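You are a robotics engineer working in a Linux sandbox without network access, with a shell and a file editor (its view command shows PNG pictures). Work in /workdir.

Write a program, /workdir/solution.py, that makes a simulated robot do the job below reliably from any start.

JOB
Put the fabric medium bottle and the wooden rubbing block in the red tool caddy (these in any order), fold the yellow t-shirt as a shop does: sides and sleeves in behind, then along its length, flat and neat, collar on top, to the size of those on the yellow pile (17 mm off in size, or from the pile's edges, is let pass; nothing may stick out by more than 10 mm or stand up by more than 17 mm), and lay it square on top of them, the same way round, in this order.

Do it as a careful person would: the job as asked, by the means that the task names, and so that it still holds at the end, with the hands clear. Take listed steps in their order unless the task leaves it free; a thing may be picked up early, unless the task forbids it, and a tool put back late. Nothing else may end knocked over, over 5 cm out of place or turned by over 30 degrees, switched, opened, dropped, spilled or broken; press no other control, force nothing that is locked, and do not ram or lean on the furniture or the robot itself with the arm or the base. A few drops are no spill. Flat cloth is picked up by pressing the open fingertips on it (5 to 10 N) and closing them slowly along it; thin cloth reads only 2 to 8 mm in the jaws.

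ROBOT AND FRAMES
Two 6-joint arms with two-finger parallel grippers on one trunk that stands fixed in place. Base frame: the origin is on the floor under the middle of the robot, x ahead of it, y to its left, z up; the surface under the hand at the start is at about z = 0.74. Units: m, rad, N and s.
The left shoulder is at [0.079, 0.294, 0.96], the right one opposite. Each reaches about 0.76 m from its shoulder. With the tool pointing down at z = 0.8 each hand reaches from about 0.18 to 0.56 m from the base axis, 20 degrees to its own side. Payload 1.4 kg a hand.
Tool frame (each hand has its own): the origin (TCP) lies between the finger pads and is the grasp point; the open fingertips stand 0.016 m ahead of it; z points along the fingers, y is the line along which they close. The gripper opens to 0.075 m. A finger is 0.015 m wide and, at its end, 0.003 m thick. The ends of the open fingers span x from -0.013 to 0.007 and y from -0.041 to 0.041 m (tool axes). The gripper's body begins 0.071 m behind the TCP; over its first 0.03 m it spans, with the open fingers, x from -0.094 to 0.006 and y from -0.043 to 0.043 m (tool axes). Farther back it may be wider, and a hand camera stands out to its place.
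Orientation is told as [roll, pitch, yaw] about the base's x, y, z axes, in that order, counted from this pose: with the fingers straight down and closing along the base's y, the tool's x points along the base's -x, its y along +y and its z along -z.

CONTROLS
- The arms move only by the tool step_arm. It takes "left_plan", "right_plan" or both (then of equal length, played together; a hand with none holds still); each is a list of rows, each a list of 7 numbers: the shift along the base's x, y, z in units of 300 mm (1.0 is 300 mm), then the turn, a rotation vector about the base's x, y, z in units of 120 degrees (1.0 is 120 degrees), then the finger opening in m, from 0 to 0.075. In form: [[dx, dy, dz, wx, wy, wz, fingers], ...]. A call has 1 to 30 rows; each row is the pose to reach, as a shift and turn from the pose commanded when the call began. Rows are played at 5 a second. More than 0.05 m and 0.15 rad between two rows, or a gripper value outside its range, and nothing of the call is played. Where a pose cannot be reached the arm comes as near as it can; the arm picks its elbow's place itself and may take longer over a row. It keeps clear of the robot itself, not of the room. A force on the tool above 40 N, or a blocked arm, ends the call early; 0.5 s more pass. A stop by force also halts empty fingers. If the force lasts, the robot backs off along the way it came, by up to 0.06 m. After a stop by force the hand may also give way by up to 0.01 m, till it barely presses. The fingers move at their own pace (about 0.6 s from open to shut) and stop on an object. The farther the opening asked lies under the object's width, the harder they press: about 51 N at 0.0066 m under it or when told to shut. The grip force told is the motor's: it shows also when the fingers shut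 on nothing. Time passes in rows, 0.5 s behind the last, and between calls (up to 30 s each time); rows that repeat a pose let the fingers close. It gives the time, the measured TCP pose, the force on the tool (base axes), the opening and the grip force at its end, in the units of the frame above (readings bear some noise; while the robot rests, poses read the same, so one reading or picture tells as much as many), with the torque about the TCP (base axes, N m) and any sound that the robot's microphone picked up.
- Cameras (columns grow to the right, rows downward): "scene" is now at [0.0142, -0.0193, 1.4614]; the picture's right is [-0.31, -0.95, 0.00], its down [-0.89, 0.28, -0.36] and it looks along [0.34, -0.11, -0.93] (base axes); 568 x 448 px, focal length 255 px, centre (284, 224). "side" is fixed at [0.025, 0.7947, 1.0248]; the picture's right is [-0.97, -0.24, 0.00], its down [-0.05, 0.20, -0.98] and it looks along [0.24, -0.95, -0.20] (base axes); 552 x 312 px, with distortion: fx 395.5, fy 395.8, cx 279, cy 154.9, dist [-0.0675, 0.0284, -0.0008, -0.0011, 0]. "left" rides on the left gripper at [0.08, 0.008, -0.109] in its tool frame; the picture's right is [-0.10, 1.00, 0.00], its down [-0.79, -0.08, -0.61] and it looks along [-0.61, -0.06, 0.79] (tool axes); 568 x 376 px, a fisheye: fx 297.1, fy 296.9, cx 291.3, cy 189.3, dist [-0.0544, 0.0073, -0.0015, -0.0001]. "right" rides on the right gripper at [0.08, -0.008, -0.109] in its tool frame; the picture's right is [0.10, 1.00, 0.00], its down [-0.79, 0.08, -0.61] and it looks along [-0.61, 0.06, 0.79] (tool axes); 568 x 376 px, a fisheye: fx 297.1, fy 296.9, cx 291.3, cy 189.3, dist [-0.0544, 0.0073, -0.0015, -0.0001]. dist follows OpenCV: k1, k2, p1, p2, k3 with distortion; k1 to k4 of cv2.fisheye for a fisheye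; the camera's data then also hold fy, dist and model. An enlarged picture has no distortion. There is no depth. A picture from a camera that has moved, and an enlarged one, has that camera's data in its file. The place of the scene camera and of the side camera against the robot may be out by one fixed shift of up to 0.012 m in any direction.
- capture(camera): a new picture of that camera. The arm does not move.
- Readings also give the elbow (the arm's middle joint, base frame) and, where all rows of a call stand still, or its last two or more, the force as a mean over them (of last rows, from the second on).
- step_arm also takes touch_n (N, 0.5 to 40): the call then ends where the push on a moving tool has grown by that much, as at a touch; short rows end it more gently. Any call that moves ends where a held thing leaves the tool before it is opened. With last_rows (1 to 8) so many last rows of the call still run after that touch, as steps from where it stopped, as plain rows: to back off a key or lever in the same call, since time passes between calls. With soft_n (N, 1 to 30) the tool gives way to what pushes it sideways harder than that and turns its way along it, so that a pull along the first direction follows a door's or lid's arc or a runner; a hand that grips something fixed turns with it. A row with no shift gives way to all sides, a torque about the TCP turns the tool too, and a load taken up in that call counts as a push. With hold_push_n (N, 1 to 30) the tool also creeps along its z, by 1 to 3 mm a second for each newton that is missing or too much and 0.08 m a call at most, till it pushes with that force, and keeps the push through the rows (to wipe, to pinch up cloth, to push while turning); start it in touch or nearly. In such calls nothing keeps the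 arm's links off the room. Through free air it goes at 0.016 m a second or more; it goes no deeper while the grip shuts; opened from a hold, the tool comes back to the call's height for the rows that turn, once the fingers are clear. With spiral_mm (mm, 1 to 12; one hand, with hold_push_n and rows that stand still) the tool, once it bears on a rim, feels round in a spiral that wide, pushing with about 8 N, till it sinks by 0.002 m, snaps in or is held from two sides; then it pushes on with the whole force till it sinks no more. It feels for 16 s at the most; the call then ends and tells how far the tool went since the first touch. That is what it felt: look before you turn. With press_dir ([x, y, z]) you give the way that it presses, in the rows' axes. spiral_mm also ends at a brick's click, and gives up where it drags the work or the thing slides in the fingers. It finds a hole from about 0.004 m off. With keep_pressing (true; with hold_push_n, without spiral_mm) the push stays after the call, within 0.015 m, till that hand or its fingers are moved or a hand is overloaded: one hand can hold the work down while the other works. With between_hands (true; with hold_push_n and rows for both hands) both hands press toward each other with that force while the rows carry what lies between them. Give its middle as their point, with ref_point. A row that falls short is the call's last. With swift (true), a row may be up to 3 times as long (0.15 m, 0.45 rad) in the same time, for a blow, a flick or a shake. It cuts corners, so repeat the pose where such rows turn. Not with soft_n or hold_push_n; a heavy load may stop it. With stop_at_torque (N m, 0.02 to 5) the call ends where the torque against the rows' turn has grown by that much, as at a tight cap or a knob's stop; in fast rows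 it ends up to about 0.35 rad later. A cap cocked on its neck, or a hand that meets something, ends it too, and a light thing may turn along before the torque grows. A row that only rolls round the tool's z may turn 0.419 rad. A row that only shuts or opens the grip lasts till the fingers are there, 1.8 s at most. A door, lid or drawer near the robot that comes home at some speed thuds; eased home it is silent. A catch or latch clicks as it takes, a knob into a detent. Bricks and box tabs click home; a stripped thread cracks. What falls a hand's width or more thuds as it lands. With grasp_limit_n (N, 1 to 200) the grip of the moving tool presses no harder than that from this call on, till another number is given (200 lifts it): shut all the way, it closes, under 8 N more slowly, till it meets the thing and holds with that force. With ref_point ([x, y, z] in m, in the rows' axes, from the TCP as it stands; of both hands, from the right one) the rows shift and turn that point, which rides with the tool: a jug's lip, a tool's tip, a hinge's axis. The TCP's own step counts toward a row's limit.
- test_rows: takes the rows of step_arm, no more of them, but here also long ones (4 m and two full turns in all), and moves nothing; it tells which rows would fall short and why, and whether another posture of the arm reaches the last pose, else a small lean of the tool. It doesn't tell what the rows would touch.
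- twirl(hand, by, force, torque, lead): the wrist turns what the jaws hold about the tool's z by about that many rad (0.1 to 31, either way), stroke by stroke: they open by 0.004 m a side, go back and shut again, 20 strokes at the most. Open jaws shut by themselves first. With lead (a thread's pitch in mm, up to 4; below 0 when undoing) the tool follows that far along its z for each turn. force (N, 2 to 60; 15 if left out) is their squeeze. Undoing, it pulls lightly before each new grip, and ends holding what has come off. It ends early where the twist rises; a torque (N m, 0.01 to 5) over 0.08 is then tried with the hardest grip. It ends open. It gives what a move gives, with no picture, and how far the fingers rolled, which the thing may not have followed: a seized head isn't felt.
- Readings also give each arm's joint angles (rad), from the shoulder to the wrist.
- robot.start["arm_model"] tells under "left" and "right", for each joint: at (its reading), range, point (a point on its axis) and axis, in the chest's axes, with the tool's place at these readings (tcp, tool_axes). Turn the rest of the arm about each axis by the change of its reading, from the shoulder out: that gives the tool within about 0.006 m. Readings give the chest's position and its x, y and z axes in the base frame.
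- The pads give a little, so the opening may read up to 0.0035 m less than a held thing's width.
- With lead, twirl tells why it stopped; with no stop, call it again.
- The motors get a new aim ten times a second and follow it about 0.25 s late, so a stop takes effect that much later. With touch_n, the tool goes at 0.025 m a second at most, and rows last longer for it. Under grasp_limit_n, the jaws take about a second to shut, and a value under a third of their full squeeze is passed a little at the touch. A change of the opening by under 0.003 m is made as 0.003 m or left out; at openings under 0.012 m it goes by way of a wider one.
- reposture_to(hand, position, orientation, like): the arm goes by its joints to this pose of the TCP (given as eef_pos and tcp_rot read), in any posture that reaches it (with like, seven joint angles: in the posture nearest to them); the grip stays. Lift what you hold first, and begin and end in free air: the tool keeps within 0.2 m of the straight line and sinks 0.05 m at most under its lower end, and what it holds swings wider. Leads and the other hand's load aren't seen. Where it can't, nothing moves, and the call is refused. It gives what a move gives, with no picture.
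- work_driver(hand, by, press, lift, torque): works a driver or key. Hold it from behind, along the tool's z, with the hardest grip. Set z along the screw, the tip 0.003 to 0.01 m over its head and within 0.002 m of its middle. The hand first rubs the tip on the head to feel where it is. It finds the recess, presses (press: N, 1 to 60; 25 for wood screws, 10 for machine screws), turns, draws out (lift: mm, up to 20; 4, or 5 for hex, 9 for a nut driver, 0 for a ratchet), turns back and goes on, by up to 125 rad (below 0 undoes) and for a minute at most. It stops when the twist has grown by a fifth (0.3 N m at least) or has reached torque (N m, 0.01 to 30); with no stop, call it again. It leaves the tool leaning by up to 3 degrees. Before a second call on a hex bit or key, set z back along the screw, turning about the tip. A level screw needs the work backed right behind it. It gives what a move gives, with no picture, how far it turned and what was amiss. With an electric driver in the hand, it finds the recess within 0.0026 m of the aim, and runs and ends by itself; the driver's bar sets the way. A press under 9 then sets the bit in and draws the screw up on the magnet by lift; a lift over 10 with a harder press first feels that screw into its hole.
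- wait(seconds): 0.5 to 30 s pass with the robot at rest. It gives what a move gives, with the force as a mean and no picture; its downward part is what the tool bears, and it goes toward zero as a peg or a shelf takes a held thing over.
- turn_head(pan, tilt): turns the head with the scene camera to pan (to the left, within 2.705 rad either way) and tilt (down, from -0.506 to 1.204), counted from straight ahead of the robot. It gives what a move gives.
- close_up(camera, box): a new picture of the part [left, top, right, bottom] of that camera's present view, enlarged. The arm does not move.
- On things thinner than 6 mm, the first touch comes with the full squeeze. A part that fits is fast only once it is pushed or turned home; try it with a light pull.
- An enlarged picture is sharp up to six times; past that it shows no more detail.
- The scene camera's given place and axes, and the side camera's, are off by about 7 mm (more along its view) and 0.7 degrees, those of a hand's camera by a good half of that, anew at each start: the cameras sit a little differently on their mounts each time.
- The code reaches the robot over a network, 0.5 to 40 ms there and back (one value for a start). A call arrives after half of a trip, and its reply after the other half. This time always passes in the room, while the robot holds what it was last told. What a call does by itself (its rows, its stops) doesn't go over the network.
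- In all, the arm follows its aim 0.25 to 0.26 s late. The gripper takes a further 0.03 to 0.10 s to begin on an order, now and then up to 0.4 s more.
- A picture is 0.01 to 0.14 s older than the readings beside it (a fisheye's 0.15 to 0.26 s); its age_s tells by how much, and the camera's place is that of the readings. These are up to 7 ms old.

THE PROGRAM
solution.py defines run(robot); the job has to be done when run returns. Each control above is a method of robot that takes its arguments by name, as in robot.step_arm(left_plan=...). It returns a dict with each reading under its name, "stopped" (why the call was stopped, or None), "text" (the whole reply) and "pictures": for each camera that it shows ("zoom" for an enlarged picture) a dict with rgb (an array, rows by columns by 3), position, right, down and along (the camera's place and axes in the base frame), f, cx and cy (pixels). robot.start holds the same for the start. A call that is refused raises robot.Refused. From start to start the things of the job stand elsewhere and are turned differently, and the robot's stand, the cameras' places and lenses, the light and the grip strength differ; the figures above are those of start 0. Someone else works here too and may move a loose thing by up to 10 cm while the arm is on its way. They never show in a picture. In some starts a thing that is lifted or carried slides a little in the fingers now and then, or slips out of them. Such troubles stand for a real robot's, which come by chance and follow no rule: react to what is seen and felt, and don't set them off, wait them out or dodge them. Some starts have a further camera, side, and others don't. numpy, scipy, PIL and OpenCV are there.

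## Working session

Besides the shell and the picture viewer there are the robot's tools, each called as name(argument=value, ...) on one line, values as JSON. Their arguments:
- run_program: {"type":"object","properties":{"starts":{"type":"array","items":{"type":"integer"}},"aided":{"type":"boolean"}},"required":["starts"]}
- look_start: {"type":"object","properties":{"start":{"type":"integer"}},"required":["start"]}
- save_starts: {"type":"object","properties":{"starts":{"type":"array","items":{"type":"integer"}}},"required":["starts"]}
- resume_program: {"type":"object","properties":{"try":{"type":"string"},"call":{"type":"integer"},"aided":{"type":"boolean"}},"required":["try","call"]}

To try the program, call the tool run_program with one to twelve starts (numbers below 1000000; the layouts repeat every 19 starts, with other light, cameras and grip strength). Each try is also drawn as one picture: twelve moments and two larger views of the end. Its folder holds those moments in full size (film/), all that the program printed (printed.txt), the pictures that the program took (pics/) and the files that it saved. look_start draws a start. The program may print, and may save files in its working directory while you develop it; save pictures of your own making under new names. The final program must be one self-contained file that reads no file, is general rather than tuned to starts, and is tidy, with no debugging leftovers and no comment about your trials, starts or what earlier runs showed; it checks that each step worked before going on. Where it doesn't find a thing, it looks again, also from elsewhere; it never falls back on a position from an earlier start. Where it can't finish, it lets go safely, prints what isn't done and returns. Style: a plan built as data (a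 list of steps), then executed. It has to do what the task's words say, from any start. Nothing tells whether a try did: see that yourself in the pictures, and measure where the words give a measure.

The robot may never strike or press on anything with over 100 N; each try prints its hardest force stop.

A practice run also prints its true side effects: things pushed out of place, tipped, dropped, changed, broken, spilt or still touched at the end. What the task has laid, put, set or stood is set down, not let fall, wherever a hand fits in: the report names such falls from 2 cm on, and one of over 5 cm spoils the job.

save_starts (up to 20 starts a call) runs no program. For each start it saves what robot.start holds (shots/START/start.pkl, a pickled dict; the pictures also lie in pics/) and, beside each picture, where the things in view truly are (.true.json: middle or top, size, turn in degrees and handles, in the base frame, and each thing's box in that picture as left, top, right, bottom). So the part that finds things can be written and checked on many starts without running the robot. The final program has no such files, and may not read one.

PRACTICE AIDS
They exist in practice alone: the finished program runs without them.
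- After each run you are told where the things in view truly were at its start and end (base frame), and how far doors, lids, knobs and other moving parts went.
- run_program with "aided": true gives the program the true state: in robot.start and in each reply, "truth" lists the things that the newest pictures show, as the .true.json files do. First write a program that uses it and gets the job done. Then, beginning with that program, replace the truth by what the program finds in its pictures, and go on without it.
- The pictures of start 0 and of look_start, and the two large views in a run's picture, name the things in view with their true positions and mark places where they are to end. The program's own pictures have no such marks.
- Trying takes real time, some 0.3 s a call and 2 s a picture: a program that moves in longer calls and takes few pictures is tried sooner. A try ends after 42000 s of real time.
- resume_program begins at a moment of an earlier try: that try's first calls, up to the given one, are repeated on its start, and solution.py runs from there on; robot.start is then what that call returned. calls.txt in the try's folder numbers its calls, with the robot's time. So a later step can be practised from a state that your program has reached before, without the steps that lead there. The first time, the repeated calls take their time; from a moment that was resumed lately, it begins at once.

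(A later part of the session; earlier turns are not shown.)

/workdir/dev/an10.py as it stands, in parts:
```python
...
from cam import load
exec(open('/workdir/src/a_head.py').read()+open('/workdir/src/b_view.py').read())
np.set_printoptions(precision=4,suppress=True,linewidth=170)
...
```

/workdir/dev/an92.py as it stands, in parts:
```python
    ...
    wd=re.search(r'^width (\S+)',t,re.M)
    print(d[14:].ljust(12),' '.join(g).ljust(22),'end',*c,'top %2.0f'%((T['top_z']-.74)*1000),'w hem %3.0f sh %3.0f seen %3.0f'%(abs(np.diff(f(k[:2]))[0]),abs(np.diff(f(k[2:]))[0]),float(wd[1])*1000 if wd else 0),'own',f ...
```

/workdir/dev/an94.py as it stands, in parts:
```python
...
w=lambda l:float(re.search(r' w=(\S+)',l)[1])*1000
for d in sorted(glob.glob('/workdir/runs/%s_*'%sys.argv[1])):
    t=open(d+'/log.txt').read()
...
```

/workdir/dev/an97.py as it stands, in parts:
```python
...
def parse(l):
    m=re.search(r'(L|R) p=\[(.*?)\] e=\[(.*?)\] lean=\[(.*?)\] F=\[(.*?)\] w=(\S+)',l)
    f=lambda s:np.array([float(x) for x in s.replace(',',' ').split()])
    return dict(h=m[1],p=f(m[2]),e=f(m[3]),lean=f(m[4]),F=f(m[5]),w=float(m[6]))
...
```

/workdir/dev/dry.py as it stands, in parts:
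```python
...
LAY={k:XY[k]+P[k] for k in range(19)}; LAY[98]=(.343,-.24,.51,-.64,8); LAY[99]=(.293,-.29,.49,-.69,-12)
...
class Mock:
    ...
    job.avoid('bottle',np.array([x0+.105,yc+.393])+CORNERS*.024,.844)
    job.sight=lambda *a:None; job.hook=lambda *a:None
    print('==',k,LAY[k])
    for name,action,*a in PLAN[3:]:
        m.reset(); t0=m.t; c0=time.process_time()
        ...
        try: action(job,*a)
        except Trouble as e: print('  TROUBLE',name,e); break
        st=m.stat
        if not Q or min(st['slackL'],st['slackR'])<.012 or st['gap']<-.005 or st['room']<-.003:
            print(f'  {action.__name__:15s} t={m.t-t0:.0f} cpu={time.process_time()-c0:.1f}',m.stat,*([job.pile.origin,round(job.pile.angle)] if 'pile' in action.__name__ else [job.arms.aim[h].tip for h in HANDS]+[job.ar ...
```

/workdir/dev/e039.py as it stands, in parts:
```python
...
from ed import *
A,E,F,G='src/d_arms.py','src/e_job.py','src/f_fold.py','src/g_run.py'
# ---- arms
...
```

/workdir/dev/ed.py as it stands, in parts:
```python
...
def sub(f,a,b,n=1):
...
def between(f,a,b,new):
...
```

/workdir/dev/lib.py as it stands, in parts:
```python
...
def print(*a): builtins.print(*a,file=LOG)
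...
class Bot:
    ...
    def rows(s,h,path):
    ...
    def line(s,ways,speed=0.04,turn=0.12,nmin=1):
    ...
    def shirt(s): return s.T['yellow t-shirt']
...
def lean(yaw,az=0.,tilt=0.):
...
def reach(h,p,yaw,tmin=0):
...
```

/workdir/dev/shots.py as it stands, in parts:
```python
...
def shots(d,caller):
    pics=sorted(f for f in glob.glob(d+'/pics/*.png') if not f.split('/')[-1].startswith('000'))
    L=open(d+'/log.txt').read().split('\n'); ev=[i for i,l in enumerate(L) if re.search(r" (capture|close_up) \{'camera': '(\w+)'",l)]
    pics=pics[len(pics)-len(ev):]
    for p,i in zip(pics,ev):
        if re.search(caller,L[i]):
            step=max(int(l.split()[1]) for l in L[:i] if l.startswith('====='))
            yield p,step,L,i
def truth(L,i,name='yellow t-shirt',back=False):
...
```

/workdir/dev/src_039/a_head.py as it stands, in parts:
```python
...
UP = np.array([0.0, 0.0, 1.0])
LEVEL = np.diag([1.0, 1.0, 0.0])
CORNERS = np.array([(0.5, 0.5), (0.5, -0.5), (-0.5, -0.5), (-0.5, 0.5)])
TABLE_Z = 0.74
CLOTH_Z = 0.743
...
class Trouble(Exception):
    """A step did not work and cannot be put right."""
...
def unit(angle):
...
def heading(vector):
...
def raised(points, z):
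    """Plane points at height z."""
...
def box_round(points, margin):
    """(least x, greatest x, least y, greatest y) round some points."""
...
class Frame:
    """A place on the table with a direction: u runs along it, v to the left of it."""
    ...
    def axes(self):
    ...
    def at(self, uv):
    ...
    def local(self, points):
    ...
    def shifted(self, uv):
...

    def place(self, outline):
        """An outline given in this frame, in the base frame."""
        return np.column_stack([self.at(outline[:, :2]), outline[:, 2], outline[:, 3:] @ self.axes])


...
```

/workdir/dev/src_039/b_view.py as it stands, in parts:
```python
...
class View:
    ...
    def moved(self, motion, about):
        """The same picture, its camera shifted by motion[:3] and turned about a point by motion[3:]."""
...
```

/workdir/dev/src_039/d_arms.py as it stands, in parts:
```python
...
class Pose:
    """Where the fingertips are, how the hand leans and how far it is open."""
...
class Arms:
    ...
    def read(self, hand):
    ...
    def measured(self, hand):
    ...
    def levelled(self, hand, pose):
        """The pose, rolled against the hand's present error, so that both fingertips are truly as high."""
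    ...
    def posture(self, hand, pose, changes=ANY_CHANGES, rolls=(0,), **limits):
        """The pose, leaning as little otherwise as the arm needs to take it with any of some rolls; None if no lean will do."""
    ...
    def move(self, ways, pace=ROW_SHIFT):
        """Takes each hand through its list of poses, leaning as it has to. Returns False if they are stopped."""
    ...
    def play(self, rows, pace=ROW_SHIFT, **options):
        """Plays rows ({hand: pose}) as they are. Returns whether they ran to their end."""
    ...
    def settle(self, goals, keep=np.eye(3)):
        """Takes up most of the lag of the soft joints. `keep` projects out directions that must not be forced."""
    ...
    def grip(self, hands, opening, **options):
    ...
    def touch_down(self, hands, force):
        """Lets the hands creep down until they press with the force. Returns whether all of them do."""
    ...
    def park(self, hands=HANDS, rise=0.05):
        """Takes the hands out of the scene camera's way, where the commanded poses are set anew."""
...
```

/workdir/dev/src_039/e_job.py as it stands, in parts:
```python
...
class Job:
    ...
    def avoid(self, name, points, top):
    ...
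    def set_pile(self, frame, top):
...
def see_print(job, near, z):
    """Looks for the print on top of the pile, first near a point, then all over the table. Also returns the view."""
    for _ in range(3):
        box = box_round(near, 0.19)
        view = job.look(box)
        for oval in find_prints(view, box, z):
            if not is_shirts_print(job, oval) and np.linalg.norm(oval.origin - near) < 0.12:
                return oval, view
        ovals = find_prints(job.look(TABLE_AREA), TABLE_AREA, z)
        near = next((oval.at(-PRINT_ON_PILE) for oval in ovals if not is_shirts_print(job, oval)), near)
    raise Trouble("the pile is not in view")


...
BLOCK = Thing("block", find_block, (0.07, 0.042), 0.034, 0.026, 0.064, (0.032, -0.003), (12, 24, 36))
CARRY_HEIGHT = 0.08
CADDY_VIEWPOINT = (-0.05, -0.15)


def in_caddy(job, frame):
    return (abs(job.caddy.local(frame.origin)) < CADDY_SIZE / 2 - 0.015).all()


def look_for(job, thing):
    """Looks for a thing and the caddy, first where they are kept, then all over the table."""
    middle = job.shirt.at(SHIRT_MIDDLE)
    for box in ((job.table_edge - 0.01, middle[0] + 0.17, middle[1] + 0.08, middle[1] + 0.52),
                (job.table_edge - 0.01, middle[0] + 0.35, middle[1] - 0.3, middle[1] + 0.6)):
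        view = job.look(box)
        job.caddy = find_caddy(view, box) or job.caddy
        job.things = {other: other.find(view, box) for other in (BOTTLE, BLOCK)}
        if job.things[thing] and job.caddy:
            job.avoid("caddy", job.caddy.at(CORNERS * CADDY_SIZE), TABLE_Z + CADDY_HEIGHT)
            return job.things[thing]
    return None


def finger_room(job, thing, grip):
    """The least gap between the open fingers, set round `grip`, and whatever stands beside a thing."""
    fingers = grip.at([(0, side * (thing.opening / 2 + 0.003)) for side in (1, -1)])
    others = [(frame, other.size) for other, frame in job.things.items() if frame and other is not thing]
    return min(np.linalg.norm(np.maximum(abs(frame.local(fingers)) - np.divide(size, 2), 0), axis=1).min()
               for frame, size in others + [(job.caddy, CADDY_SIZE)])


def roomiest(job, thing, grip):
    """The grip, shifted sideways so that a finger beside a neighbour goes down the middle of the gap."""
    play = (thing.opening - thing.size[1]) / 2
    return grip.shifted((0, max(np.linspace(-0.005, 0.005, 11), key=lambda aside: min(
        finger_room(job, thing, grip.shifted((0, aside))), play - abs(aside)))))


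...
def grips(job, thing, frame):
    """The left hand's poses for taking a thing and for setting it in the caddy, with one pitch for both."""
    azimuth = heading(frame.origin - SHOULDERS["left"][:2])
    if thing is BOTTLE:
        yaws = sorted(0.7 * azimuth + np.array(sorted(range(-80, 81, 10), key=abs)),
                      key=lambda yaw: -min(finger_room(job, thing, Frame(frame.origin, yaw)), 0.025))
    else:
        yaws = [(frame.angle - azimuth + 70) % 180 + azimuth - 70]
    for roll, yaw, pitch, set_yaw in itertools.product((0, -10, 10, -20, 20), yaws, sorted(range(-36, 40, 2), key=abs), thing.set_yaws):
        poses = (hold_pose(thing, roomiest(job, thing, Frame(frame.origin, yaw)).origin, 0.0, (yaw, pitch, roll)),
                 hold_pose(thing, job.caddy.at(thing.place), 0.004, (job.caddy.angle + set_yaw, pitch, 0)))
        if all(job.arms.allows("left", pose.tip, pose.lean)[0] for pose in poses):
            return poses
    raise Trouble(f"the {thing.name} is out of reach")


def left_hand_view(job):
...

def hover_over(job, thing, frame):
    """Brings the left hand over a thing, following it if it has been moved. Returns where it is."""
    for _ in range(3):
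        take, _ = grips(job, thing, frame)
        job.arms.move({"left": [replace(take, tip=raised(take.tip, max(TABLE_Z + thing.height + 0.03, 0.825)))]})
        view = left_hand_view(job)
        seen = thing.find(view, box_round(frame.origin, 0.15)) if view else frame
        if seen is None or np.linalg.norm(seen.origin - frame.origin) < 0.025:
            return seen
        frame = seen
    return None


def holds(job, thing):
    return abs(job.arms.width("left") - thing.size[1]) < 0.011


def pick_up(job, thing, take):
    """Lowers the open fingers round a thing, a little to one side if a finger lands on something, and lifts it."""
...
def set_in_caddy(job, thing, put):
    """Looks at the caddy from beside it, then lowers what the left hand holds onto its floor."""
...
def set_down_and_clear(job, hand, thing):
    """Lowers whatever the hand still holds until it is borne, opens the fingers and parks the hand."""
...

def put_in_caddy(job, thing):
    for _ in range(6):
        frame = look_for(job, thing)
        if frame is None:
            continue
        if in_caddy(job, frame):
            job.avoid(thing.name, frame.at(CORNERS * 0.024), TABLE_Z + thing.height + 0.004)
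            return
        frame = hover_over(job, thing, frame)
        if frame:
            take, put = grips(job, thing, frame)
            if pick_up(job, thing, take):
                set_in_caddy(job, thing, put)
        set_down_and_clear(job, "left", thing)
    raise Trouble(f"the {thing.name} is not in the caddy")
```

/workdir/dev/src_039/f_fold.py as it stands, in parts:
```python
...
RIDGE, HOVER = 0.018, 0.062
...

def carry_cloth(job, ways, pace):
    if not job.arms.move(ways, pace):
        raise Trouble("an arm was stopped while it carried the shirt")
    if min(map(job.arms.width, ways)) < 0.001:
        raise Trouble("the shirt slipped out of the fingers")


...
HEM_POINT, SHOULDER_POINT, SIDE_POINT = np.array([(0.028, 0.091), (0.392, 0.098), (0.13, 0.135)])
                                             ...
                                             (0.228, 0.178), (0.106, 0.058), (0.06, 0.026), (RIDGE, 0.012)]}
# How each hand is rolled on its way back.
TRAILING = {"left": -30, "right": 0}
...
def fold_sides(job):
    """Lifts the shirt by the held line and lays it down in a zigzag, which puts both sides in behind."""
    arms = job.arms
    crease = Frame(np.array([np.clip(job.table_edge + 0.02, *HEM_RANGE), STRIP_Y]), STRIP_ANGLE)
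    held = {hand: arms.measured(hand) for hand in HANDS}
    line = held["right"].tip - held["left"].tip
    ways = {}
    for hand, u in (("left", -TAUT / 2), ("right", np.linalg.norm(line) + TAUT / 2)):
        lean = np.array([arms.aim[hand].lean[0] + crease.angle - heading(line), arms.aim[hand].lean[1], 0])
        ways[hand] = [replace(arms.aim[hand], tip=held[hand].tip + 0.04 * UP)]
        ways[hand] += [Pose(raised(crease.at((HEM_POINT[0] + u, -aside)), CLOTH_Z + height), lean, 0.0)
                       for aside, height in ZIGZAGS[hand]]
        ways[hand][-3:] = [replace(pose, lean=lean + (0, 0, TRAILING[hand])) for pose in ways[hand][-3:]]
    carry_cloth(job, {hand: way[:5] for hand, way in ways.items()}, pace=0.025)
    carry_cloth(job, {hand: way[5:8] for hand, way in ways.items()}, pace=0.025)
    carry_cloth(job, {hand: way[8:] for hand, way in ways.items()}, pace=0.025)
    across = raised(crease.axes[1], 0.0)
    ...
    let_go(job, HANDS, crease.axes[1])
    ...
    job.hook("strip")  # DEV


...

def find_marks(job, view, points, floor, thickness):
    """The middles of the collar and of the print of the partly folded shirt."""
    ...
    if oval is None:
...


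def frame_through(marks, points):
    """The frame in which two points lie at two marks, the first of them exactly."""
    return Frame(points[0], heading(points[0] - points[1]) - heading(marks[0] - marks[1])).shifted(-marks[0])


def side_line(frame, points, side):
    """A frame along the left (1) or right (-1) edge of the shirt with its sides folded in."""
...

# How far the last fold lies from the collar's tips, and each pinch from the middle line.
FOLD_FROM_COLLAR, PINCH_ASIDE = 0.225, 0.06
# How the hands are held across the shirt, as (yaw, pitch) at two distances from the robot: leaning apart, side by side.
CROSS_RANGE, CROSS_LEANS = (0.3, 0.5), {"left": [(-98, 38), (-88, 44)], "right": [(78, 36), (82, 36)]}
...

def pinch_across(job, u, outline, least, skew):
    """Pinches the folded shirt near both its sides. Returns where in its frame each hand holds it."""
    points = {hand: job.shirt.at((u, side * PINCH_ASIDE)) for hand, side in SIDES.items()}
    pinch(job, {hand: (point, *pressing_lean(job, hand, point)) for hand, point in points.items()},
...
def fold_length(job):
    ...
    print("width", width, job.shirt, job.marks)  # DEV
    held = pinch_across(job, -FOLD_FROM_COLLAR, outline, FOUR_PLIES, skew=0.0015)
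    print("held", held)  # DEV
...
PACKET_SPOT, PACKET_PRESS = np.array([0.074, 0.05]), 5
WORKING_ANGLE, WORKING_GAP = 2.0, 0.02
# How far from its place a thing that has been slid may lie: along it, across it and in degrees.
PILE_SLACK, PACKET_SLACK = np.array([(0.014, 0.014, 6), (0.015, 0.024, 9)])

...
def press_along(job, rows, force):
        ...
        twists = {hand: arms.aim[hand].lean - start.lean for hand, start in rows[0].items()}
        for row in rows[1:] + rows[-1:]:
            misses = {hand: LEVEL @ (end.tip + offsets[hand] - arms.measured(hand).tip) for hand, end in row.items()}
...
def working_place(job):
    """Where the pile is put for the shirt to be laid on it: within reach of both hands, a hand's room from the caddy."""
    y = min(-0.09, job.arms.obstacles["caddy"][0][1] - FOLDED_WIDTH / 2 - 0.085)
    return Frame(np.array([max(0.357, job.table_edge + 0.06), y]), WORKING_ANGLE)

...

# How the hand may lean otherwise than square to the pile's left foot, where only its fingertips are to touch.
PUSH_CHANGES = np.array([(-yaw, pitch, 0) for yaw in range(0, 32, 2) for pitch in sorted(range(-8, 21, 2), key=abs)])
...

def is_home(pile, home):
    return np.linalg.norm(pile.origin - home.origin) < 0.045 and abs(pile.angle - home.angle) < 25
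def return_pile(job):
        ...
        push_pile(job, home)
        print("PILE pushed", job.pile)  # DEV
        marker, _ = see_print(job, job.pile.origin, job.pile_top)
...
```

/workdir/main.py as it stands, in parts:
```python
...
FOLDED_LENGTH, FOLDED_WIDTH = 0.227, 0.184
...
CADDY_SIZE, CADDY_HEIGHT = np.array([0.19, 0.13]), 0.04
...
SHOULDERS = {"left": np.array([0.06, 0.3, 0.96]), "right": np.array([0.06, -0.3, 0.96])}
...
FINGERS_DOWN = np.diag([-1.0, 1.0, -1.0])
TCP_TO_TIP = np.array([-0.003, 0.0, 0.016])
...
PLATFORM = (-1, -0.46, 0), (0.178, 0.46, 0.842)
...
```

View /workdir/dev/t.png

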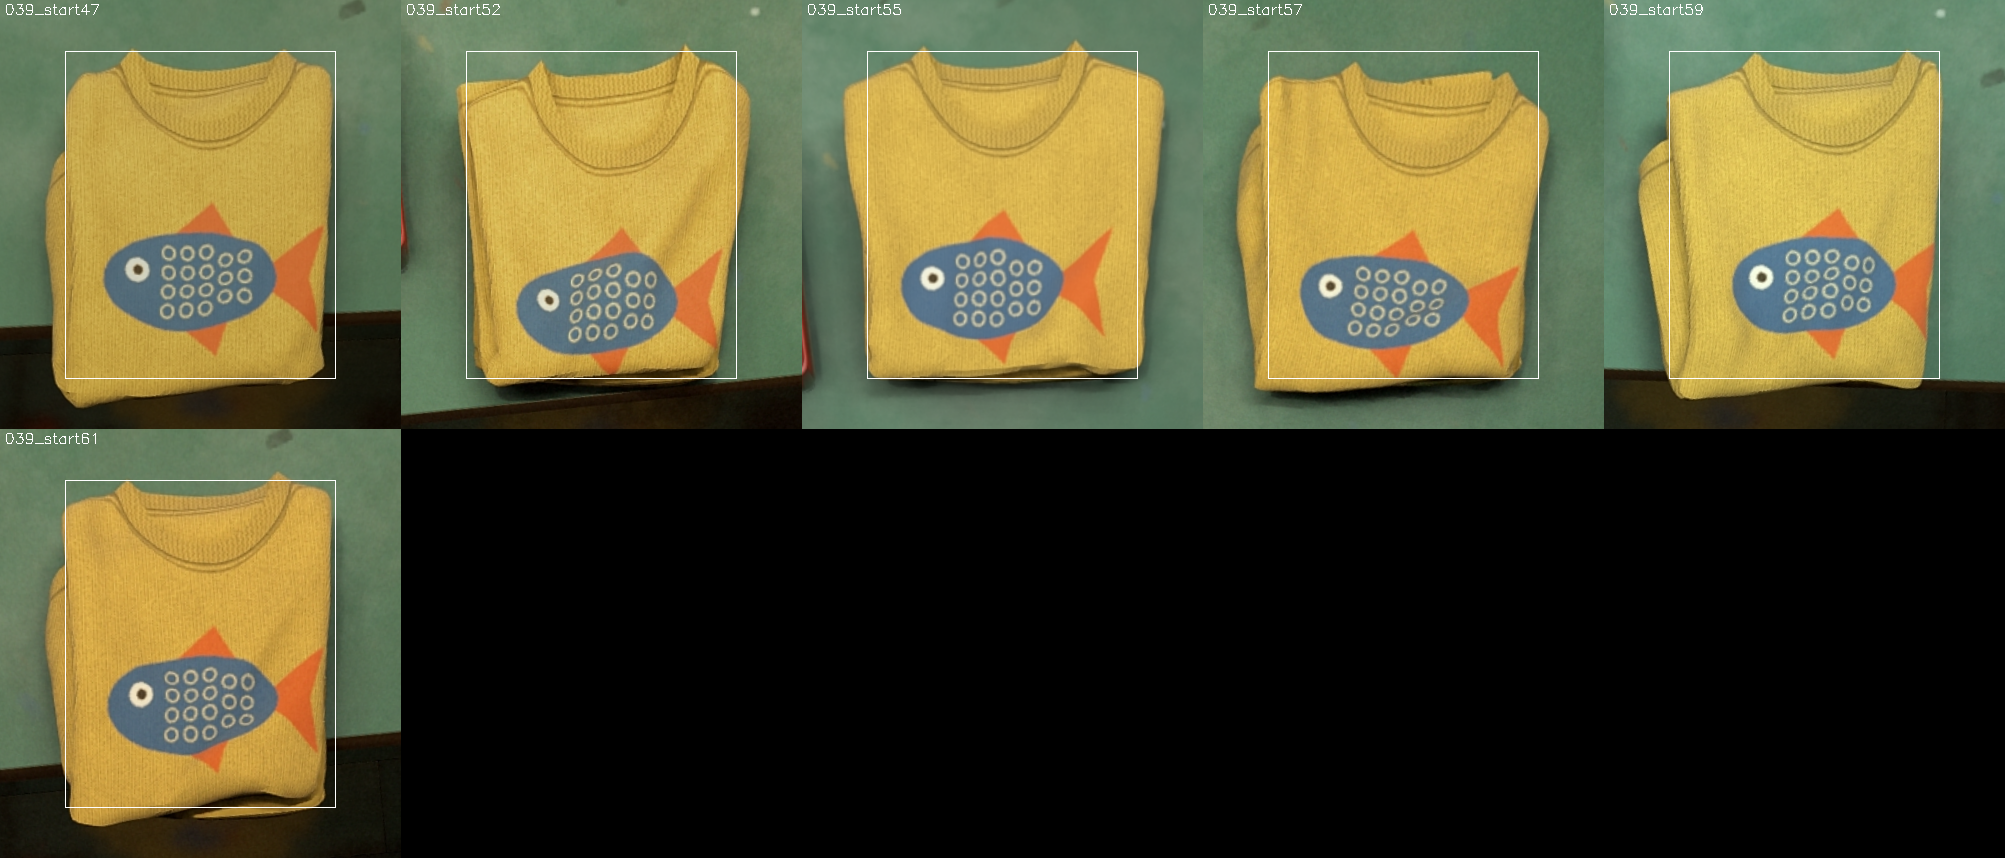

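```bash
cd /workdir/dev && for r in 034 035 036 037 038 039; do echo $r; grep -A3 '^ZIGZAG' src_$r/f_fold.py | grep -v '^#\|^TRAIL' | tr -s ' ' | cut -c1-200; grep '^HEM_POINT' src_$r/f_fold.py; done; cat > an98.py <<'E'
from shots import *
from builtins import print
import sys
np.set_printoptions(precision=0,suppress=True,linewidth=220)
def own(T):
    k=np.array(T['corners']); k=k[np.argsort(k[:,0])]
    a=k[2:,:2].mean(0)-k[:2,:2].mean(0); a/=np.linalg.norm(a); n=np.array([-a[1],a[0]]); o=k[:,:2].mean(0)
    f=lambda x:(np.array(x)[...,:2]-o)@n*1000
    return k,f
for d in sorted(glob.glob('/workdir/runs/%s_*'%sys.argv[1])):
    t=open(d+'/log.txt').read()
    if 'saved 5' not in t: continue
    s=t.split('===== 5')[1].split('===== 6')[0]; L=s.split('\n')
    C=[l for l in L if 'carry_cloth' in l and ' p=' in l]
    P=lambda l:np.array([float(x) for x in re.search(r'p=\[(.*?)\]',l)[1].split()])*1000
    E=lambda l:np.array([float(x) for x in re.search(r' e=\[(.*?)\]',l)[1].split()])
    Ln=lambda l:np.array([float(x) for x in re.search(r'lean=\[(.*?)\]',l)[1].split()])
    T=truth(L,0); k,f=own(T)
    w=lambda k,f:(abs(np.diff(f(k[:2]))[0]),abs(np.diff(f(k[2:]))[0]))
    fin=''
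    for tag in('folded','done'):
        m=re.search(r'TRUTH %s yellow t-shirt (.*)'%tag,t)
        if m: T2=eval(m[1]); k2,f2=own(T2); fin+=' %s %3.0f %3.0f'%(tag,*w(k2,f2))+' slv %3.0f %3.0f'%tuple(f2(T2['own_corners'])[2:])
    lt,rt,le,re_=C[-4:]
    print(d[14:].ljust(12).replace('start',''),'L%d'%(int(d.split('start')[1])%19),'hem %3.0f sh %3.0f'%w(k,f),'own',f(T['own_corners']),'nk %3.0f'%f(T['neck']),'| Lturn z %3.0f dy %3.0f'%(P(lt)[2]-743,P(le)[1]-P(lt)[1]),'| R x %3.0f z %3.0f dy %3.0f'%(P(rt)[0],P(rt)[2]-743,P(re_)[1]-P(rt)[1]),Ln(rt),'span %3.0f'%np.linalg.norm(P(re_)-P(le)),fin)
E
python3 an98.py '03[5-9]'
```

```text
034
ZIGZAG = [(-0.06, 0.355)] * 4 + [(0.025, 0.316), (0.147, 0.234), (0.217, 0.166),
 (0.184, 0.166), (0.095, 0.052), (0.06, 0.026), (RIDGE, 0.012)]

HEM_POINT, SHOULDER_POINT, SIDE_POINT = np.array([(0.028, 0.092), (0.392, 0.092), (0.13, 0.135)])
035
ZIGZAG = [(-0.06, 0.355)] * 4 + [(0.025, 0.316), (0.158, 0.236), (0.235, 0.172),
 (0.196, 0.172), (0.1, 0.055), (0.06, 0.026), (RIDGE, 0.012)]

HEM_POINT, SHOULDER_POINT, SIDE_POINT = np.array([(0.028, 0.092), (0.392, 0.092), (0.13, 0.135)])
036
ZIGZAG = [(-0.06, 0.355)] * 4 + [(0.025, 0.316), (0.158, 0.236), (0.235, 0.172),
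 (0.196, 0.172), (0.1, 0.055), (0.06, 0.026), (RIDGE, 0.012)]
TURNING, TRAILING = {"left": 0.008, "right": 0.024}, {"left": -30, "right": 0}
HEM_POINT, SHOULDER_POINT, SIDE_POINT = np.array([(0.028, 0.092), (0.392, 0.092), (0.13, 0.135)])
037
ZIGZAG = [(-0.044, 0.361)] * 4 + [(0.041, 0.322), (0.174, 0.242), (0.251, 0.178),
 (0.212, 0.178), (0.106, 0.058), (0.06, 0.026), (RIDGE, 0.012)]
TURNING, TRAILING = {"left": 0.0, "right": 0.016}, {"left": -30, "right": 0}
HEM_POINT, SHOULDER_POINT, SIDE_POINT = np.array([(0.028, 0.098), (0.392, 0.098), (0.13, 0.135)])
038
ZIGZAG = [(-0.044, 0.361)] * 4 + [(0.041, 0.322), (0.174, 0.242), (0.251, 0.178),
 (0.212, 0.178), (0.106, 0.058), (0.06, 0.026), (RIDGE, 0.012)]
TURNING, TRAILING = {"left": 0.0, "right": 0.016}, {"left": -30, "right": 0}
HEM_POINT, SHOULDER_POINT, SIDE_POINT = np.array([(0.028, 0.098), (0.392, 0.098), (0.13, 0.135)])
039
ZIGZAGS = {"left": [(-0.06, 0.355)] * 4 + [(0.025, 0.316), (0.158, 0.236), (0.243, 0.172),
 (0.204, 0.172), (0.1, 0.055), (0.06, 0.026), (RIDGE, 0.012)],
 "right": [(-0.044, 0.361)] * 4 + [(0.041, 0.322), (0.174, 0.242), (0.267, 0.178),
 (0.228, 0.178), (0.106, 0.058), (0.06, 0.026), (RIDGE, 0.012)]}
HEM_POINT, SHOULDER_POINT, SIDE_POINT = np.array([(0.028, 0.091), (0.392, 0.098), (0.13, 0.135)])
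035_10  L10 hem 166 sh 147 own [ 27. -13.  64. -58.] nk  -4 | Lturn z 171 dy 219 | R x 615 z 170 dy 217 [-9. 30.  2.] span 367  folded 172 173 slv  24 -49 done 158 191 slv  37 -21
035_12  L12 hem 168 sh 151 own [ 34.  -3.  66. -59.] nk  20 | Lturn z 168 dy 209 | R x 612 z 171 dy 213 [-6. 28.  0.] span 362  folded 156 201 slv  45 -36 done 158 202 slv  39 -37
035_18  L18 hem 188 sh 167 own [ 39. -37.  75. -42.] nk  -6 | Lturn z 175 dy 217 | R x 608 z 160 dy 216 [-9. 31. -1.] span 368  folded 174 200 slv  52 -20 done 166 209 slv  52 -12
035_2   L2 hem 168 sh 175 own [ 13. -23.  68. -62.] nk  -9 | Lturn z 167 dy 214 | R x 654 z 170 dy 217 [-11.  36.   3.] span 377  folded 172 195 slv  12 -39 done 167 175 slv   9  10
035_4   L4 hem 172 sh 168 own [ 18. -15.  67. -62.] nk  -5 | Lturn z 174 dy 211 | R x 685 z 165 dy 212 [-10.  43.   0.] span 382  folded 167 175 slv  64 -65 done 158 178 slv  63 -61
036_10  L10 hem 167 sh 174 own [ 25. -11.  67. -60.] nk  -1 | Lturn z 168 dy 220 | R x 612 z 171 dy 240 [-9. 30.  2.] span 367  folded 171 174 slv  66 -53 done 167 176 slv  61 -55
036_28  L9 hem 166 sh 159 own [ 49.  -0.  76. -56.] nk  -8 | Lturn z 171 dy 219 | R x 676 z 168 dy 238 [-7. 40. -1.] span 374  folded 169 166 slv  68 -57 done 159 181 slv  60 -54
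036_4   L4 hem 172 sh 168 own [ 21. -25.  68. -73.] nk  -6 | Lturn z 172 dy 225 | R x 677 z 166 dy 237 [-4. 40.  0.] span 374  folded 166 168 slv  66 -68
036_40  L2 hem 175 sh 159 own [ 39. -14.  70. -66.] nk   1 | Lturn z 169 dy 221 | R x 646 z 169 dy 236 [-7. 34.  0.] span 372  folded 176 162 slv  70 -61 done 176 185 slv  70 -49
036_7   L7 hem 178 sh 161 own [ 27. -27.  74. -65.] nk  -9 | Lturn z 169 dy 222 | R x 641 z 168 dy 241 [-10.  34.   2.] span 374  folded 164 165 slv  78 -60 done 166 168 slv  68 -65
037_12  L12 hem 192 sh 184 own [ 49. -34.  50. -47.] nk  -2 | Lturn z 176 dy 233 | R x 621 z 175 dy 248 [-7. 31.  0.] span 367  folded 183 198 slv  33 -34 done 176 217 slv  38 -29
037_14  L14 hem 193 sh 179 own [ 44. -38.  66. -50.] nk  -9 | Lturn z 172 dy 227 | R x 646 z 176 dy 248 [-8. 34.  0.] span 372  folded 176 185 slv  59 -45
037_17  L17 hem 185 sh 179 own [ 55. -22.  71. -27.] nk  -9 | Lturn z 170 dy 229 | R x 623 z 176 dy 245 [-8. 29.  0.] span 369  folded 185 187 slv  55 -33
037_4   L4 hem 181 sh 169 own [ 33. -17.  70. -64.] nk -13 | Lturn z 179 dy 230 | R x 681 z 171 dy 243 [-3. 42.  0.] span 379  folded 179 170 slv  64 -56
037_40  L2 hem 198 sh 187 own [ 38. -75.  59. -44.] nk -14 | Lturn z 174 dy 229 | R x 641 z 176 dy 244 [-10.  34.   0.] span 366  folded 186 246 slv   6 -10 done 169 241 slv -11 -12
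037_9   L9 hem 188 sh 163 own [ 43. -34.  62. -55.] nk  -6 | Lturn z 169 dy 226 | R x 671 z 173 dy 245 [-8. 40.  0.] span 372  folded 176 212 slv  34 -40 done 170 222 slv  25 -41
038_12  L12 hem 201 sh 172 own [ 56. -63.  68. -48.] nk  -6 | Lturn z 173 dy 233 | R x 621 z 178 dy 244 [-8. 30.  1.] span 362  folded 181 174 slv  61 -49 done 171 190 slv  58 -44
038_14  L14 hem 195 sh 186 own [ 36. -64.  35. -49.] nk  -8 | Lturn z 179 dy 231 | R x 654 z 176 dy 249 [-11.  34.   3.] span 375  folded 202 191 slv  26 -41
038_17  L17 hem 193 sh 185 own [ 42. -27.  58. -34.] nk  -7 | Lturn z 170 dy 232 | R x 620 z 177 dy 246 [-9. 29.  0.] span 367  folded 192 193 slv  51 -31 done 205 189 slv  40  12
038_4   L4 hem 169 sh 159 own [ 30. -19.  79. -59.] nk  -9 | Lturn z 175 dy 227 | R x 673 z 170 dy 244 [-5. 40.  0.] span 373  folded 178 163 slv  79 -54
038_40  L2 hem 163 sh 189 own [ 18. -23.  40. -48.] nk   3 | Lturn z 174 dy 228 | R x 649 z 175 dy 246 [-9. 36.  0.] span 380  folded 192 197 slv  36 -41 done 160 204 slv  37 -38
038_9   L9 hem 187 sh 177 own [ 43. -24.  67. -54.] nk  -8 | Lturn z 174 dy 228 | R x 676 z 173 dy 243 [-8. 41.  0.] span 373  folded 178 178 slv  64 -51 done 169 207 slv  58 -54
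039_47  L9 hem 183 sh 170 own [ 42. -20.  68. -53.] nk  -4 | Lturn z 171 dy 225 | R x 673 z 174 dy 244 [-9. 41.  0.] span 369  folded 191 170 slv  66 -51 done 175 176 slv  67 -50
039_52  L14 hem 177 sh 166 own [ 36. -16.  70. -50.] nk -15 | Lturn z 168 dy 221 | R x 635 z 174 dy 249 [-9. 31.  0.] span 361  folded 169 182 slv  54 -46 done 152 183 slv  34 -55
039_55  L17 hem 184 sh 200 own [ 28. -38.  31. -32.] nk  10 | Lturn z 166 dy 222 | R x 632 z 177 dy 248 [-9. 31.  0.] span 375  folded 188 208 slv  22 -27 done 185 223 slv  22 -24
039_57  L0 hem 177 sh 176 own [ 33. -41.  56. -46.] nk  -1 | Lturn z 164 dy 218 | R x 626 z 175 dy 248 [-10.  33.   0.] span 371  folded 188 186 slv  49 -41 done 181 198 slv  55 -27
039_59  L2 hem 175 sh 182 own [ 39. -10.  72. -41.] nk -21 | Lturn z 170 dy 224 | R x 636 z 177 dy 246 [-8. 32.  0.] span 364  folded 182 183 slv  73 -38 done 172 187 slv  69 -37
039_61  L4 hem 176 sh 174 own [ 50. -19.  68. -50.] nk  -5 | Lturn z 171 dy 222 | R x 684 z 172 dy 241 [-9. 43.  0.] span 383  folded 179 173 slv  67 -48 done 166 185 slv  66 -48
```

```bash
cd /workdir && cat > dev/e040.py <<'E'
import sys; sys.path.insert(0,'dev')
from ed import *
A,E_,F='src/a_head.py','src/e_job.py','src/f_fold.py'
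sub(A,'''    def place(self, outline):''','''    def outside(self, size, points):
        """How far some points lie outside a rectangle round the origin; below zero if they are inside it."""
        beyond = abs(self.local(points)) - np.divide(size, 2)
        return np.linalg.norm(np.maximum(beyond, 0), axis=-1) + np.minimum(beyond.max(-1), 0)

    def place(self, outline):''')

# ---- caddy
between(E_,'def in_caddy','def look_for','''def in_caddy(job, frame):
    return job.caddy.outside(CADDY_SIZE, frame.origin) < -0.015


''')
between(E_,'def finger_room','def roomiest','''def finger_room(job, thing, grip):
    """The least gap from the open fingers, set round `grip`, to the caddy's walls, the robot and the other thing."""
    fingers = grip.at([(0, side * (thing.opening / 2 + 0.003)) for side in (1, -1)])
    others = [frame.outside(other.size, fingers) for other, frame in job.things.items() if frame and other is not thing]
    return np.min([abs(job.caddy.outside(CADDY_SIZE, fingers)), fingers[:, 0] - PLATFORM[1][0] - 0.01, *others])


''')
sub(E_,'''with one pitch for both."""
    azimuth = heading(frame.origin - SHOULDERS["left"][:2])
''','''with one pitch for both; or None."""
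    azimuth, floor = heading(frame.origin - SHOULDERS["left"][:2]), CADDY_FLOOR * in_caddy(job, frame)
''')
sub(E_,'.origin, 0.0, (yaw, pitch, roll)),','.origin, floor, (yaw, pitch, roll)),')
sub(E_,'job.caddy.at(thing.place), 0.004, (job','job.caddy.at(thing.place), CADDY_FLOOR, (job')
sub(E_,'''            return poses
    raise Trouble(f"the {thing.name} is out of reach")
''','''            return poses
    return None
''')
sub(E_,'CARRY_HEIGHT = 0.08\n','CARRY_HEIGHT, CADDY_FLOOR = 0.072, 0.004\n')
between(E_,'def hover_over','def holds','''def hover_over(job, thing, frame):
    """Brings the left hand over a thing, following it if it has been moved. Returns the grips for it, or None."""
    for _ in range(3):
        poses = grips(job, thing, frame)
        if poses is None:
            break
        job.arms.move({"left": [replace(poses[0], tip=raised(poses[0].tip, max(TABLE_Z + thing.height + 0.03, 0.825)))]})
        view = left_hand_view(job)
        seen = thing.find(view, box_round(frame.origin, 0.15)) if view and not in_caddy(job, frame) else frame
        if seen is None or np.linalg.norm(seen.origin - frame.origin) < 0.025:
            return seen and grips(job, thing, seen)
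        frame = seen
    return None


''')
between(E_,'def put_in_caddy',None,'''def put_in_caddy(job, thing):
    """Sets a thing in the caddy. One that slips out of the fingers is picked up again, even if it fell in."""
    slipped = False
    for _ in range(7):
        frame = look_for(job, thing)
        if frame is None:
            continue
        if in_caddy(job, frame) and not slipped:
            job.avoid(thing.name, frame.at(CORNERS * 0.024), TABLE_Z + thing.height + CADDY_FLOOR)
            return
        poses, slipped = hover_over(job, thing, frame), False
        if poses and pick_up(job, thing, poses[0]):
            set_in_caddy(job, thing, poses[1])
            slipped = not holds(job, thing)
        set_down_and_clear(job, "left", thing)
    raise Trouble(f"the {thing.name} is not in the caddy")
''')

# ---- sides
sub(F,'np.array([(0.028, 0.091), (0.392, 0.098), (0.13, 0.135)])','np.array([(0.028, 0.086), (0.392, 0.095), (0.13, 0.135)])')
between(F,'ZIGZAGS = ','# How each hand is rolled','''ZIGZAGS = {"left": [(-0.066, 0.35)] * 4 + [(0.019, 0.311), (0.15, 0.231), (0.233, 0.166),
                                            (0.194, 0.166), (0.096, 0.053), (0.06, 0.026), (RIDGE, 0.012)],
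           "right": [(-0.052, 0.357)] * 4 + [(0.033, 0.318), (0.166, 0.238), (0.263, 0.174),
                                             (0.224, 0.174), (0.103, 0.056), (0.06, 0.026), (RIDGE, 0.012)]}
# A hand in the air droops by this part of its reach beyond some distance.
DROOP, DROOP_FROM = 0.12, 0.62
''')
sub(F,'''        ways[hand] += [Pose(raised(crease.at((HEM_POINT[0] + u, -aside)), CLOTH_Z + height), lean, 0.0)
''','''        droop = DROOP * max(crease.origin[0] + HEM_POINT[0] + u - DROOP_FROM, 0.0)
        ways[hand] += [Pose(raised(crease.at((HEM_POINT[0] + u, -aside)), CLOTH_Z + height + droop * (height > 0.1)), lean, 0.0)
''')

# ---- length
sub(F,'''def frame_through(marks, points):
    """The frame in which two points lie at two marks, the first of them exactly."""
    return Frame(points[0], heading(points[0] - points[1]) - heading(marks[0] - marks[1])).shifted(-marks[0])


''','')
sub(F,'def find_marks(','''def frame_through(marks, points):
    """The frame in which two points lie at two marks, the first of them exactly."""
    return Frame(points[0], heading(points[0] - points[1]) - heading(marks[0] - marks[1])).shifted(-marks[0])


def find_marks(''')
sub(F,'''# How far the last fold lies from the collar's tips, and each pinch from the middle line.
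FOLD_FROM_COLLAR, PINCH_ASIDE = 0.225, 0.06
''','''# How far the last fold lies from the collar's tips, and each pinch from the middle line. The left hand gathers
# its ridge short of its aim, so the line of the pinches slants.
FOLD_FROM_COLLAR, PINCH_ASIDE, FOLD_SLANT = 0.222, 0.06, 0.004
''')
sub(F,'def pinch_across(job, u, outline, least, skew):','def pinch_across(job, u, outline, least, skew, slant=0.0):')
sub(F,'job.shirt.at((u, side * PINCH_ASIDE)) for','job.shirt.at((u + side * slant, side * PINCH_ASIDE)) for')
sub(F,'FOUR_PLIES, skew=0.0015)','FOUR_PLIES, skew=0.0015, slant=FOLD_SLANT)')

# ---- sliding
sub(F,'for row in rows[1:] + rows[-1:]:','for row in rows[1:] + rows[-1:] * 2:')
sub(F,'''    y = min(-0.09, job.arms.obstacles["caddy"][0][1] - FOLDED_WIDTH / 2 - 0.085)
''','''    y = np.clip(job.arms.obstacles["caddy"][0][1] - FOLDED_WIDTH / 2 - 0.11, *WORKING_RANGE)
''')
sub(F,'WORKING_ANGLE, WORKING_GAP = 2.0, 0.02','WORKING_ANGLE, WORKING_GAP, WORKING_RANGE = 2.0, 0.02, (-0.15, -0.098)')
sub(F,'[(0.014, 0.014, 6), (0.015, 0.024, 9)]','[(0.014, 0.014, 6), (0.015, 0.03, 11)]')

# ---- the way back
between(F,'# How the hand may lean otherwise than square','def is_home','''# The fingertips push the pile's left foot, just over the table, in strokes that are short enough to keep that height.
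PUSH_DOWN, PUSH_HEIGHT, PUSH_ASIDE = 4, 0.002, FOLDED_WIDTH / 2 + 0.016
FIRST_STROKE, LONGEST_STROKE = 0.12, 0.2
# How they are set down beside it, as (gap, pitch), the best first.
PUSH_STARTS = [(0.034, -8), (0.034, -4), (0.026, -4), (0.034, 0), (0.024, 0), (0.03, 6), (0.018, 4), (0.018, 8)]
LESS_YAW = np.outer(np.arange(0, -32, -2), (1, 0, 0))
# The sharpest turn that a pushed pile follows, in degrees a metre, and how far off its middle it is pushed for that.
SHARPEST_TURN, TURN_LEVER = 140, 0.024


def push_pose(job, pile, along=0.0, pitch=-8):
    """The right hand at the left foot of a pile, as square to it as the wrist turns; None if it is out of reach."""
    pose = Pose(raised(pile.at((along, PUSH_ASIDE)), TABLE_Z + 0.01), np.array([90 + pile.angle, pitch, 0]), 0.075)
    return job.arms.posture("right", pose, LESS_YAW, slack=0.016)


def rim_room(job, pose):
    """The gap between the sloping backs of the fingers and the caddy's rim."""
    backs = Frame(pose.tip[:2], pose.lean[0]).at([(0.055 - 0.0014 * pose.lean[1], side * 0.05) for side in (1, -1)])
    return job.caddy.outside(CADDY_SIZE, backs).min()


def steering(pile, goal):
    """The length and the turn (degrees a metre) of the first of the gentlest strokes that take the pile to goal.

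    A pushed pile goes square to the two fingertips, so it is steered like a cart.
    """
    aside, distance = pile.local(goal.origin) * (1, -1)
    count = int(np.ceil(distance / LONGEST_STROKE))
    length, slack = distance / count, np.array([0.012, 8.0])
    effects = length * np.column_stack([np.radians((np.arange(count, 0, -1) - 0.5) * length), np.ones(count)]) / slack
    turns = np.linalg.solve(effects @ effects.T + np.eye(count) / SHARPEST_TURN ** 2, effects @ ([aside, goal.angle - pile.angle] / slack))
    return length, np.clip(turns[0], -SHARPEST_TURN, SHARPEST_TURN)


def stroke(job, length, turn, farther):
    """The right hand's poses for one push, from a place beside the pile that is as clear of the caddy as may be."""
    pile, lever = job.pile, 0.005 - TURN_LEVER * turn / SHARPEST_TURN
    starts = [(pose, along) for along, (gap, pitch) in itertools.product(np.linspace(lever, -0.04, 3), PUSH_STARTS)
              if (pose := push_pose(job, pile.shifted((0, gap + farther)), along, pitch))]
    if not starts:
        raise Trouble("the hand does not get beside the pile")
    start, along = max(starts, key=lambda found: min(rim_room(job, found[0]), 0.0))
    poses, count = [start], int(np.ceil(length / 0.02))
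    while len(poses) < count + 2 and (pose := push_pose(job, pile, along, start.lean[1])):
        poses.append(pose)
        pile = Frame(pile.origin + length / count * unit(pose.lean[0] + 180), pose.lean[0] - 90 + turn * length / count)
    return poses


def feel_for_table(job, pose):
    """Sets the right fingertips down at a pose, level. Returns the height at which they meet something."""
    arms = job.arms
    arms.move({"right": [pose.shifted(0.11 * UP)]})
    arms.settle({"right": pose}, keep=LEVEL)
    arms.play([{"right": replace(pose, tip=raised(arms.aim["right"].tip, TABLE_Z + 0.075))}])
    arms.play([{"right": replace(arms.levelled("right", pose), tip=raised(arms.aim["right"].tip, TABLE_Z + 0.02))}], pace=0.012)
    arms.touch_down(["right"], PUSH_DOWN)
    return arms.measured("right").tip[2]


def push_pile(job, length, turn):
    """Makes one stroke. Fingers that land on something are set down anew, a little farther off or nearer."""
    arms = job.arms
    for farther in (0.0, 0.012, -0.008):
        poses = stroke(job, length, turn, farther)
        floor = feel_for_table(job, poses[0])
        if floor < TABLE_Z + 0.015:
            z, roll = min(floor, TABLE_Z + 0.007) + PUSH_HEIGHT, arms.aim["right"].lean * (0, 0, 1)
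            if arms.play([{"right": Pose(raised(pose.tip, z), pose.lean + roll, pose.opening)} for pose in poses], pace=0.022):
                arms.settle({"right": poses[-1]}, keep=LEVEL)
            job.pile = Frame(arms.measured("right").tip[:2], arms.aim["right"].lean[0] - 90).shifted((0, -PUSH_ASIDE))
            arms.play([{"right": arms.aim["right"].shifted(raised(0.025 * job.pile.axes[1], 0.012))}])
            break
    arms.park(["right"], rise=0.1)


''')
between(F,'''    for _ in range(3):
        if job.pile.local(home''','        print("PILE pushed"','''    last = push_pose(job, home)
    goal = Frame(home.origin, last.lean[0] - 90) if last else home
    for longest in [FIRST_STROKE] + [LONGEST_STROKE] * 5:
        if job.pile.local(home.origin)[1] > -0.022:
            break
        length, turn = steering(job.pile, goal)
        print("PILE stroke", length, turn)  # DEV
        push_pile(job, min(length, longest), turn)
''')
E
python3 dev/e040.py && sh dev/build.sh && cat >> dev/dry_stubs.py <<'E'
# ---- frictionless pushing of the pile
import os
PH=dict(c=float(os.environ.get('C',.12)),off=float(os.environ.get('OFF',.007)),side=float(os.environ.get('SIDE',.1105)))
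_sa=Mock.step_arm
def sa(s,**kw):
    if action.__name__!='return_pile' or 'right_plan' not in kw: return _sa(s,**kw)
    p0,R0=s.pose('right'); base=(np.array(s.st['right_eef_pos']),Rotation.from_euler('xyz',s.st['right_tcp_rot'])); r=_sa(s,**kw)
    if 'hold_push_n' in kw: return r
    F=[np.array([p0+k*.0375*R0[:,1] for k in(1,-1)])]
    for row in kw['right_plan']:
        R=(Rotation.from_rotvec(np.array(row[3:6])*np.radians(120))*base[1]).as_matrix()@FINGERS_DOWN
        p=base[0]+np.array(row[:3])*.3+R@TCP_TO_TIP; F.append(np.array([p+k*.0375*R[:,1] for k in(1,-1)]))
    for a,b in zip(F,F[1:]):
        for t in np.linspace(0,1,40):
            f=a+t*(b-a)
            if f[:,2].mean()>.765: continue
            for _ in range(6):
                uv=s.true.local(f); pen=np.maximum(PH['side']-uv[:,1],0)*(abs(uv[:,0])<.115)*(uv[:,1]>.05)
                if pen.max()<1e-5: break
                d=pen.sum()*.4; m=-((uv[:,0]-PH['off'])*pen).sum()*.4/PH['c']**2
                c=s.true.at((PH['off'],-d)); s.true=Frame(c,s.true.angle+np.degrees(m)).shifted((-PH['off'],0))
    return r
Mock.step_arm=sa
def sp(job,near,z):
    m=job.robot
    if not hasattr(m,'true'): m.true=job.pile
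    if '-p' in sys.argv: print('      pile',m.true.origin,round(m.true.angle),'thought',job.pile.origin,round(job.pile.angle))
    return m.true,None
M.see_print=sp
_ft=M.feel_for_table
def ft(job,pose):
    if '-p' in sys.argv: print('      start',job.pile.local(pose.tip),pose.lean.round(),'rim %.3f'%rim_room(job,pose))
    return _ft(job,pose)-.006
M.feel_for_table=ft
E
sed -i "s/    job.sight=lambda/    job.caddy=Frame(np.array([x0+.155,yc+.385]),0.)\n    job.sight=lambda/" dev/dry.py
cat > dev/dryret.py <<'E'
s=open('/workdir/dev/dry.py').read()
s=s.replace("    print('==',k,LAY[k])\n","    w=working_place(job); job.set_pile(Frame(w.origin+(0,float(os.environ.get('DY',.015))),float(os.environ.get('A',-4))),.806)\n").replace('PLAN[3:]','PLAN[10:]')
s=s.replace("except Trouble as e: print('  TROUBLE',name,e); break","except Trouble as e: print('  TROUBLE',name,e)")
s=s.replace("        st=m.stat\n","        st=m.stat; print(k,'miss',((m.true.origin-job.pile_home.origin)*1000).round(),round(m.true.angle-pa),'t',round(m.t),st); continue\n")
exec(s)
E
python3 dev/dryret.py; python3 dev/dryret.py -p 14 17 9
```

```text
Traceback (most recent call last):
  File "/workdir/dev/dryret.py", line 5, in <module>
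    exec(s)
    ~~~~^^^
  File "<string>", line 44, in <module>
  File "/workdir/main.py", line 717, in park
    self.move({hand: [self.aim[hand].shifted(rise * UP), PARKED[hand]] for hand in hands})
    ~~~~~~~~~^^^^^^^^^^^^^^^^^^^^^^^^^^^^^^^^^^^^^^^^^^^^^^^^^^^^^^^^^^^^^^^^^^^^^^^^^^^^^
  File "/workdir/main.py", line 643, in move
    if self.play(rows) or self.reading["stopped"]:
       ~~~~~~~~~^^^^^^
  File "/workdir/main.py", line 669, in play
    self.reading = self.robot.step_arm(**self._plans(part), **options)
                   ~~~~~~~~~~~~~~~~~~~^^^^^^^^^^^^^^^^^^^^^^^^^^^^^^^^
  File "<string>", line 30, in sa
NameError: name 'action' is not defined
Traceback (most recent call last):
  File "/workdir/dev/dryret.py", line 5, in <module>
    exec(s)
    ~~~~^^^
  File "<string>", line 44, in <module>
  File "/workdir/main.py", line 717, in park
    self.move({hand: [self.aim[hand].shifted(rise * UP), PARKED[hand]] for hand in hands})
    ~~~~~~~~~^^^^^^^^^^^^^^^^^^^^^^^^^^^^^^^^^^^^^^^^^^^^^^^^^^^^^^^^^^^^^^^^^^^^^^^^^^^^^
  File "/workdir/main.py", line 643, in move
    if self.play(rows) or self.reading["stopped"]:
       ~~~~~~~~~^^^^^^
  File "/workdir/main.py", line 669, in play
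    self.reading = self.robot.step_arm(**self._plans(part), **options)
                   ~~~~~~~~~~~~~~~~~~~^^^^^^^^^^^^^^^^^^^^^^^^^^^^^^^^
  File "<string>", line 30, in sa
NameError: name 'action' is not defined
```

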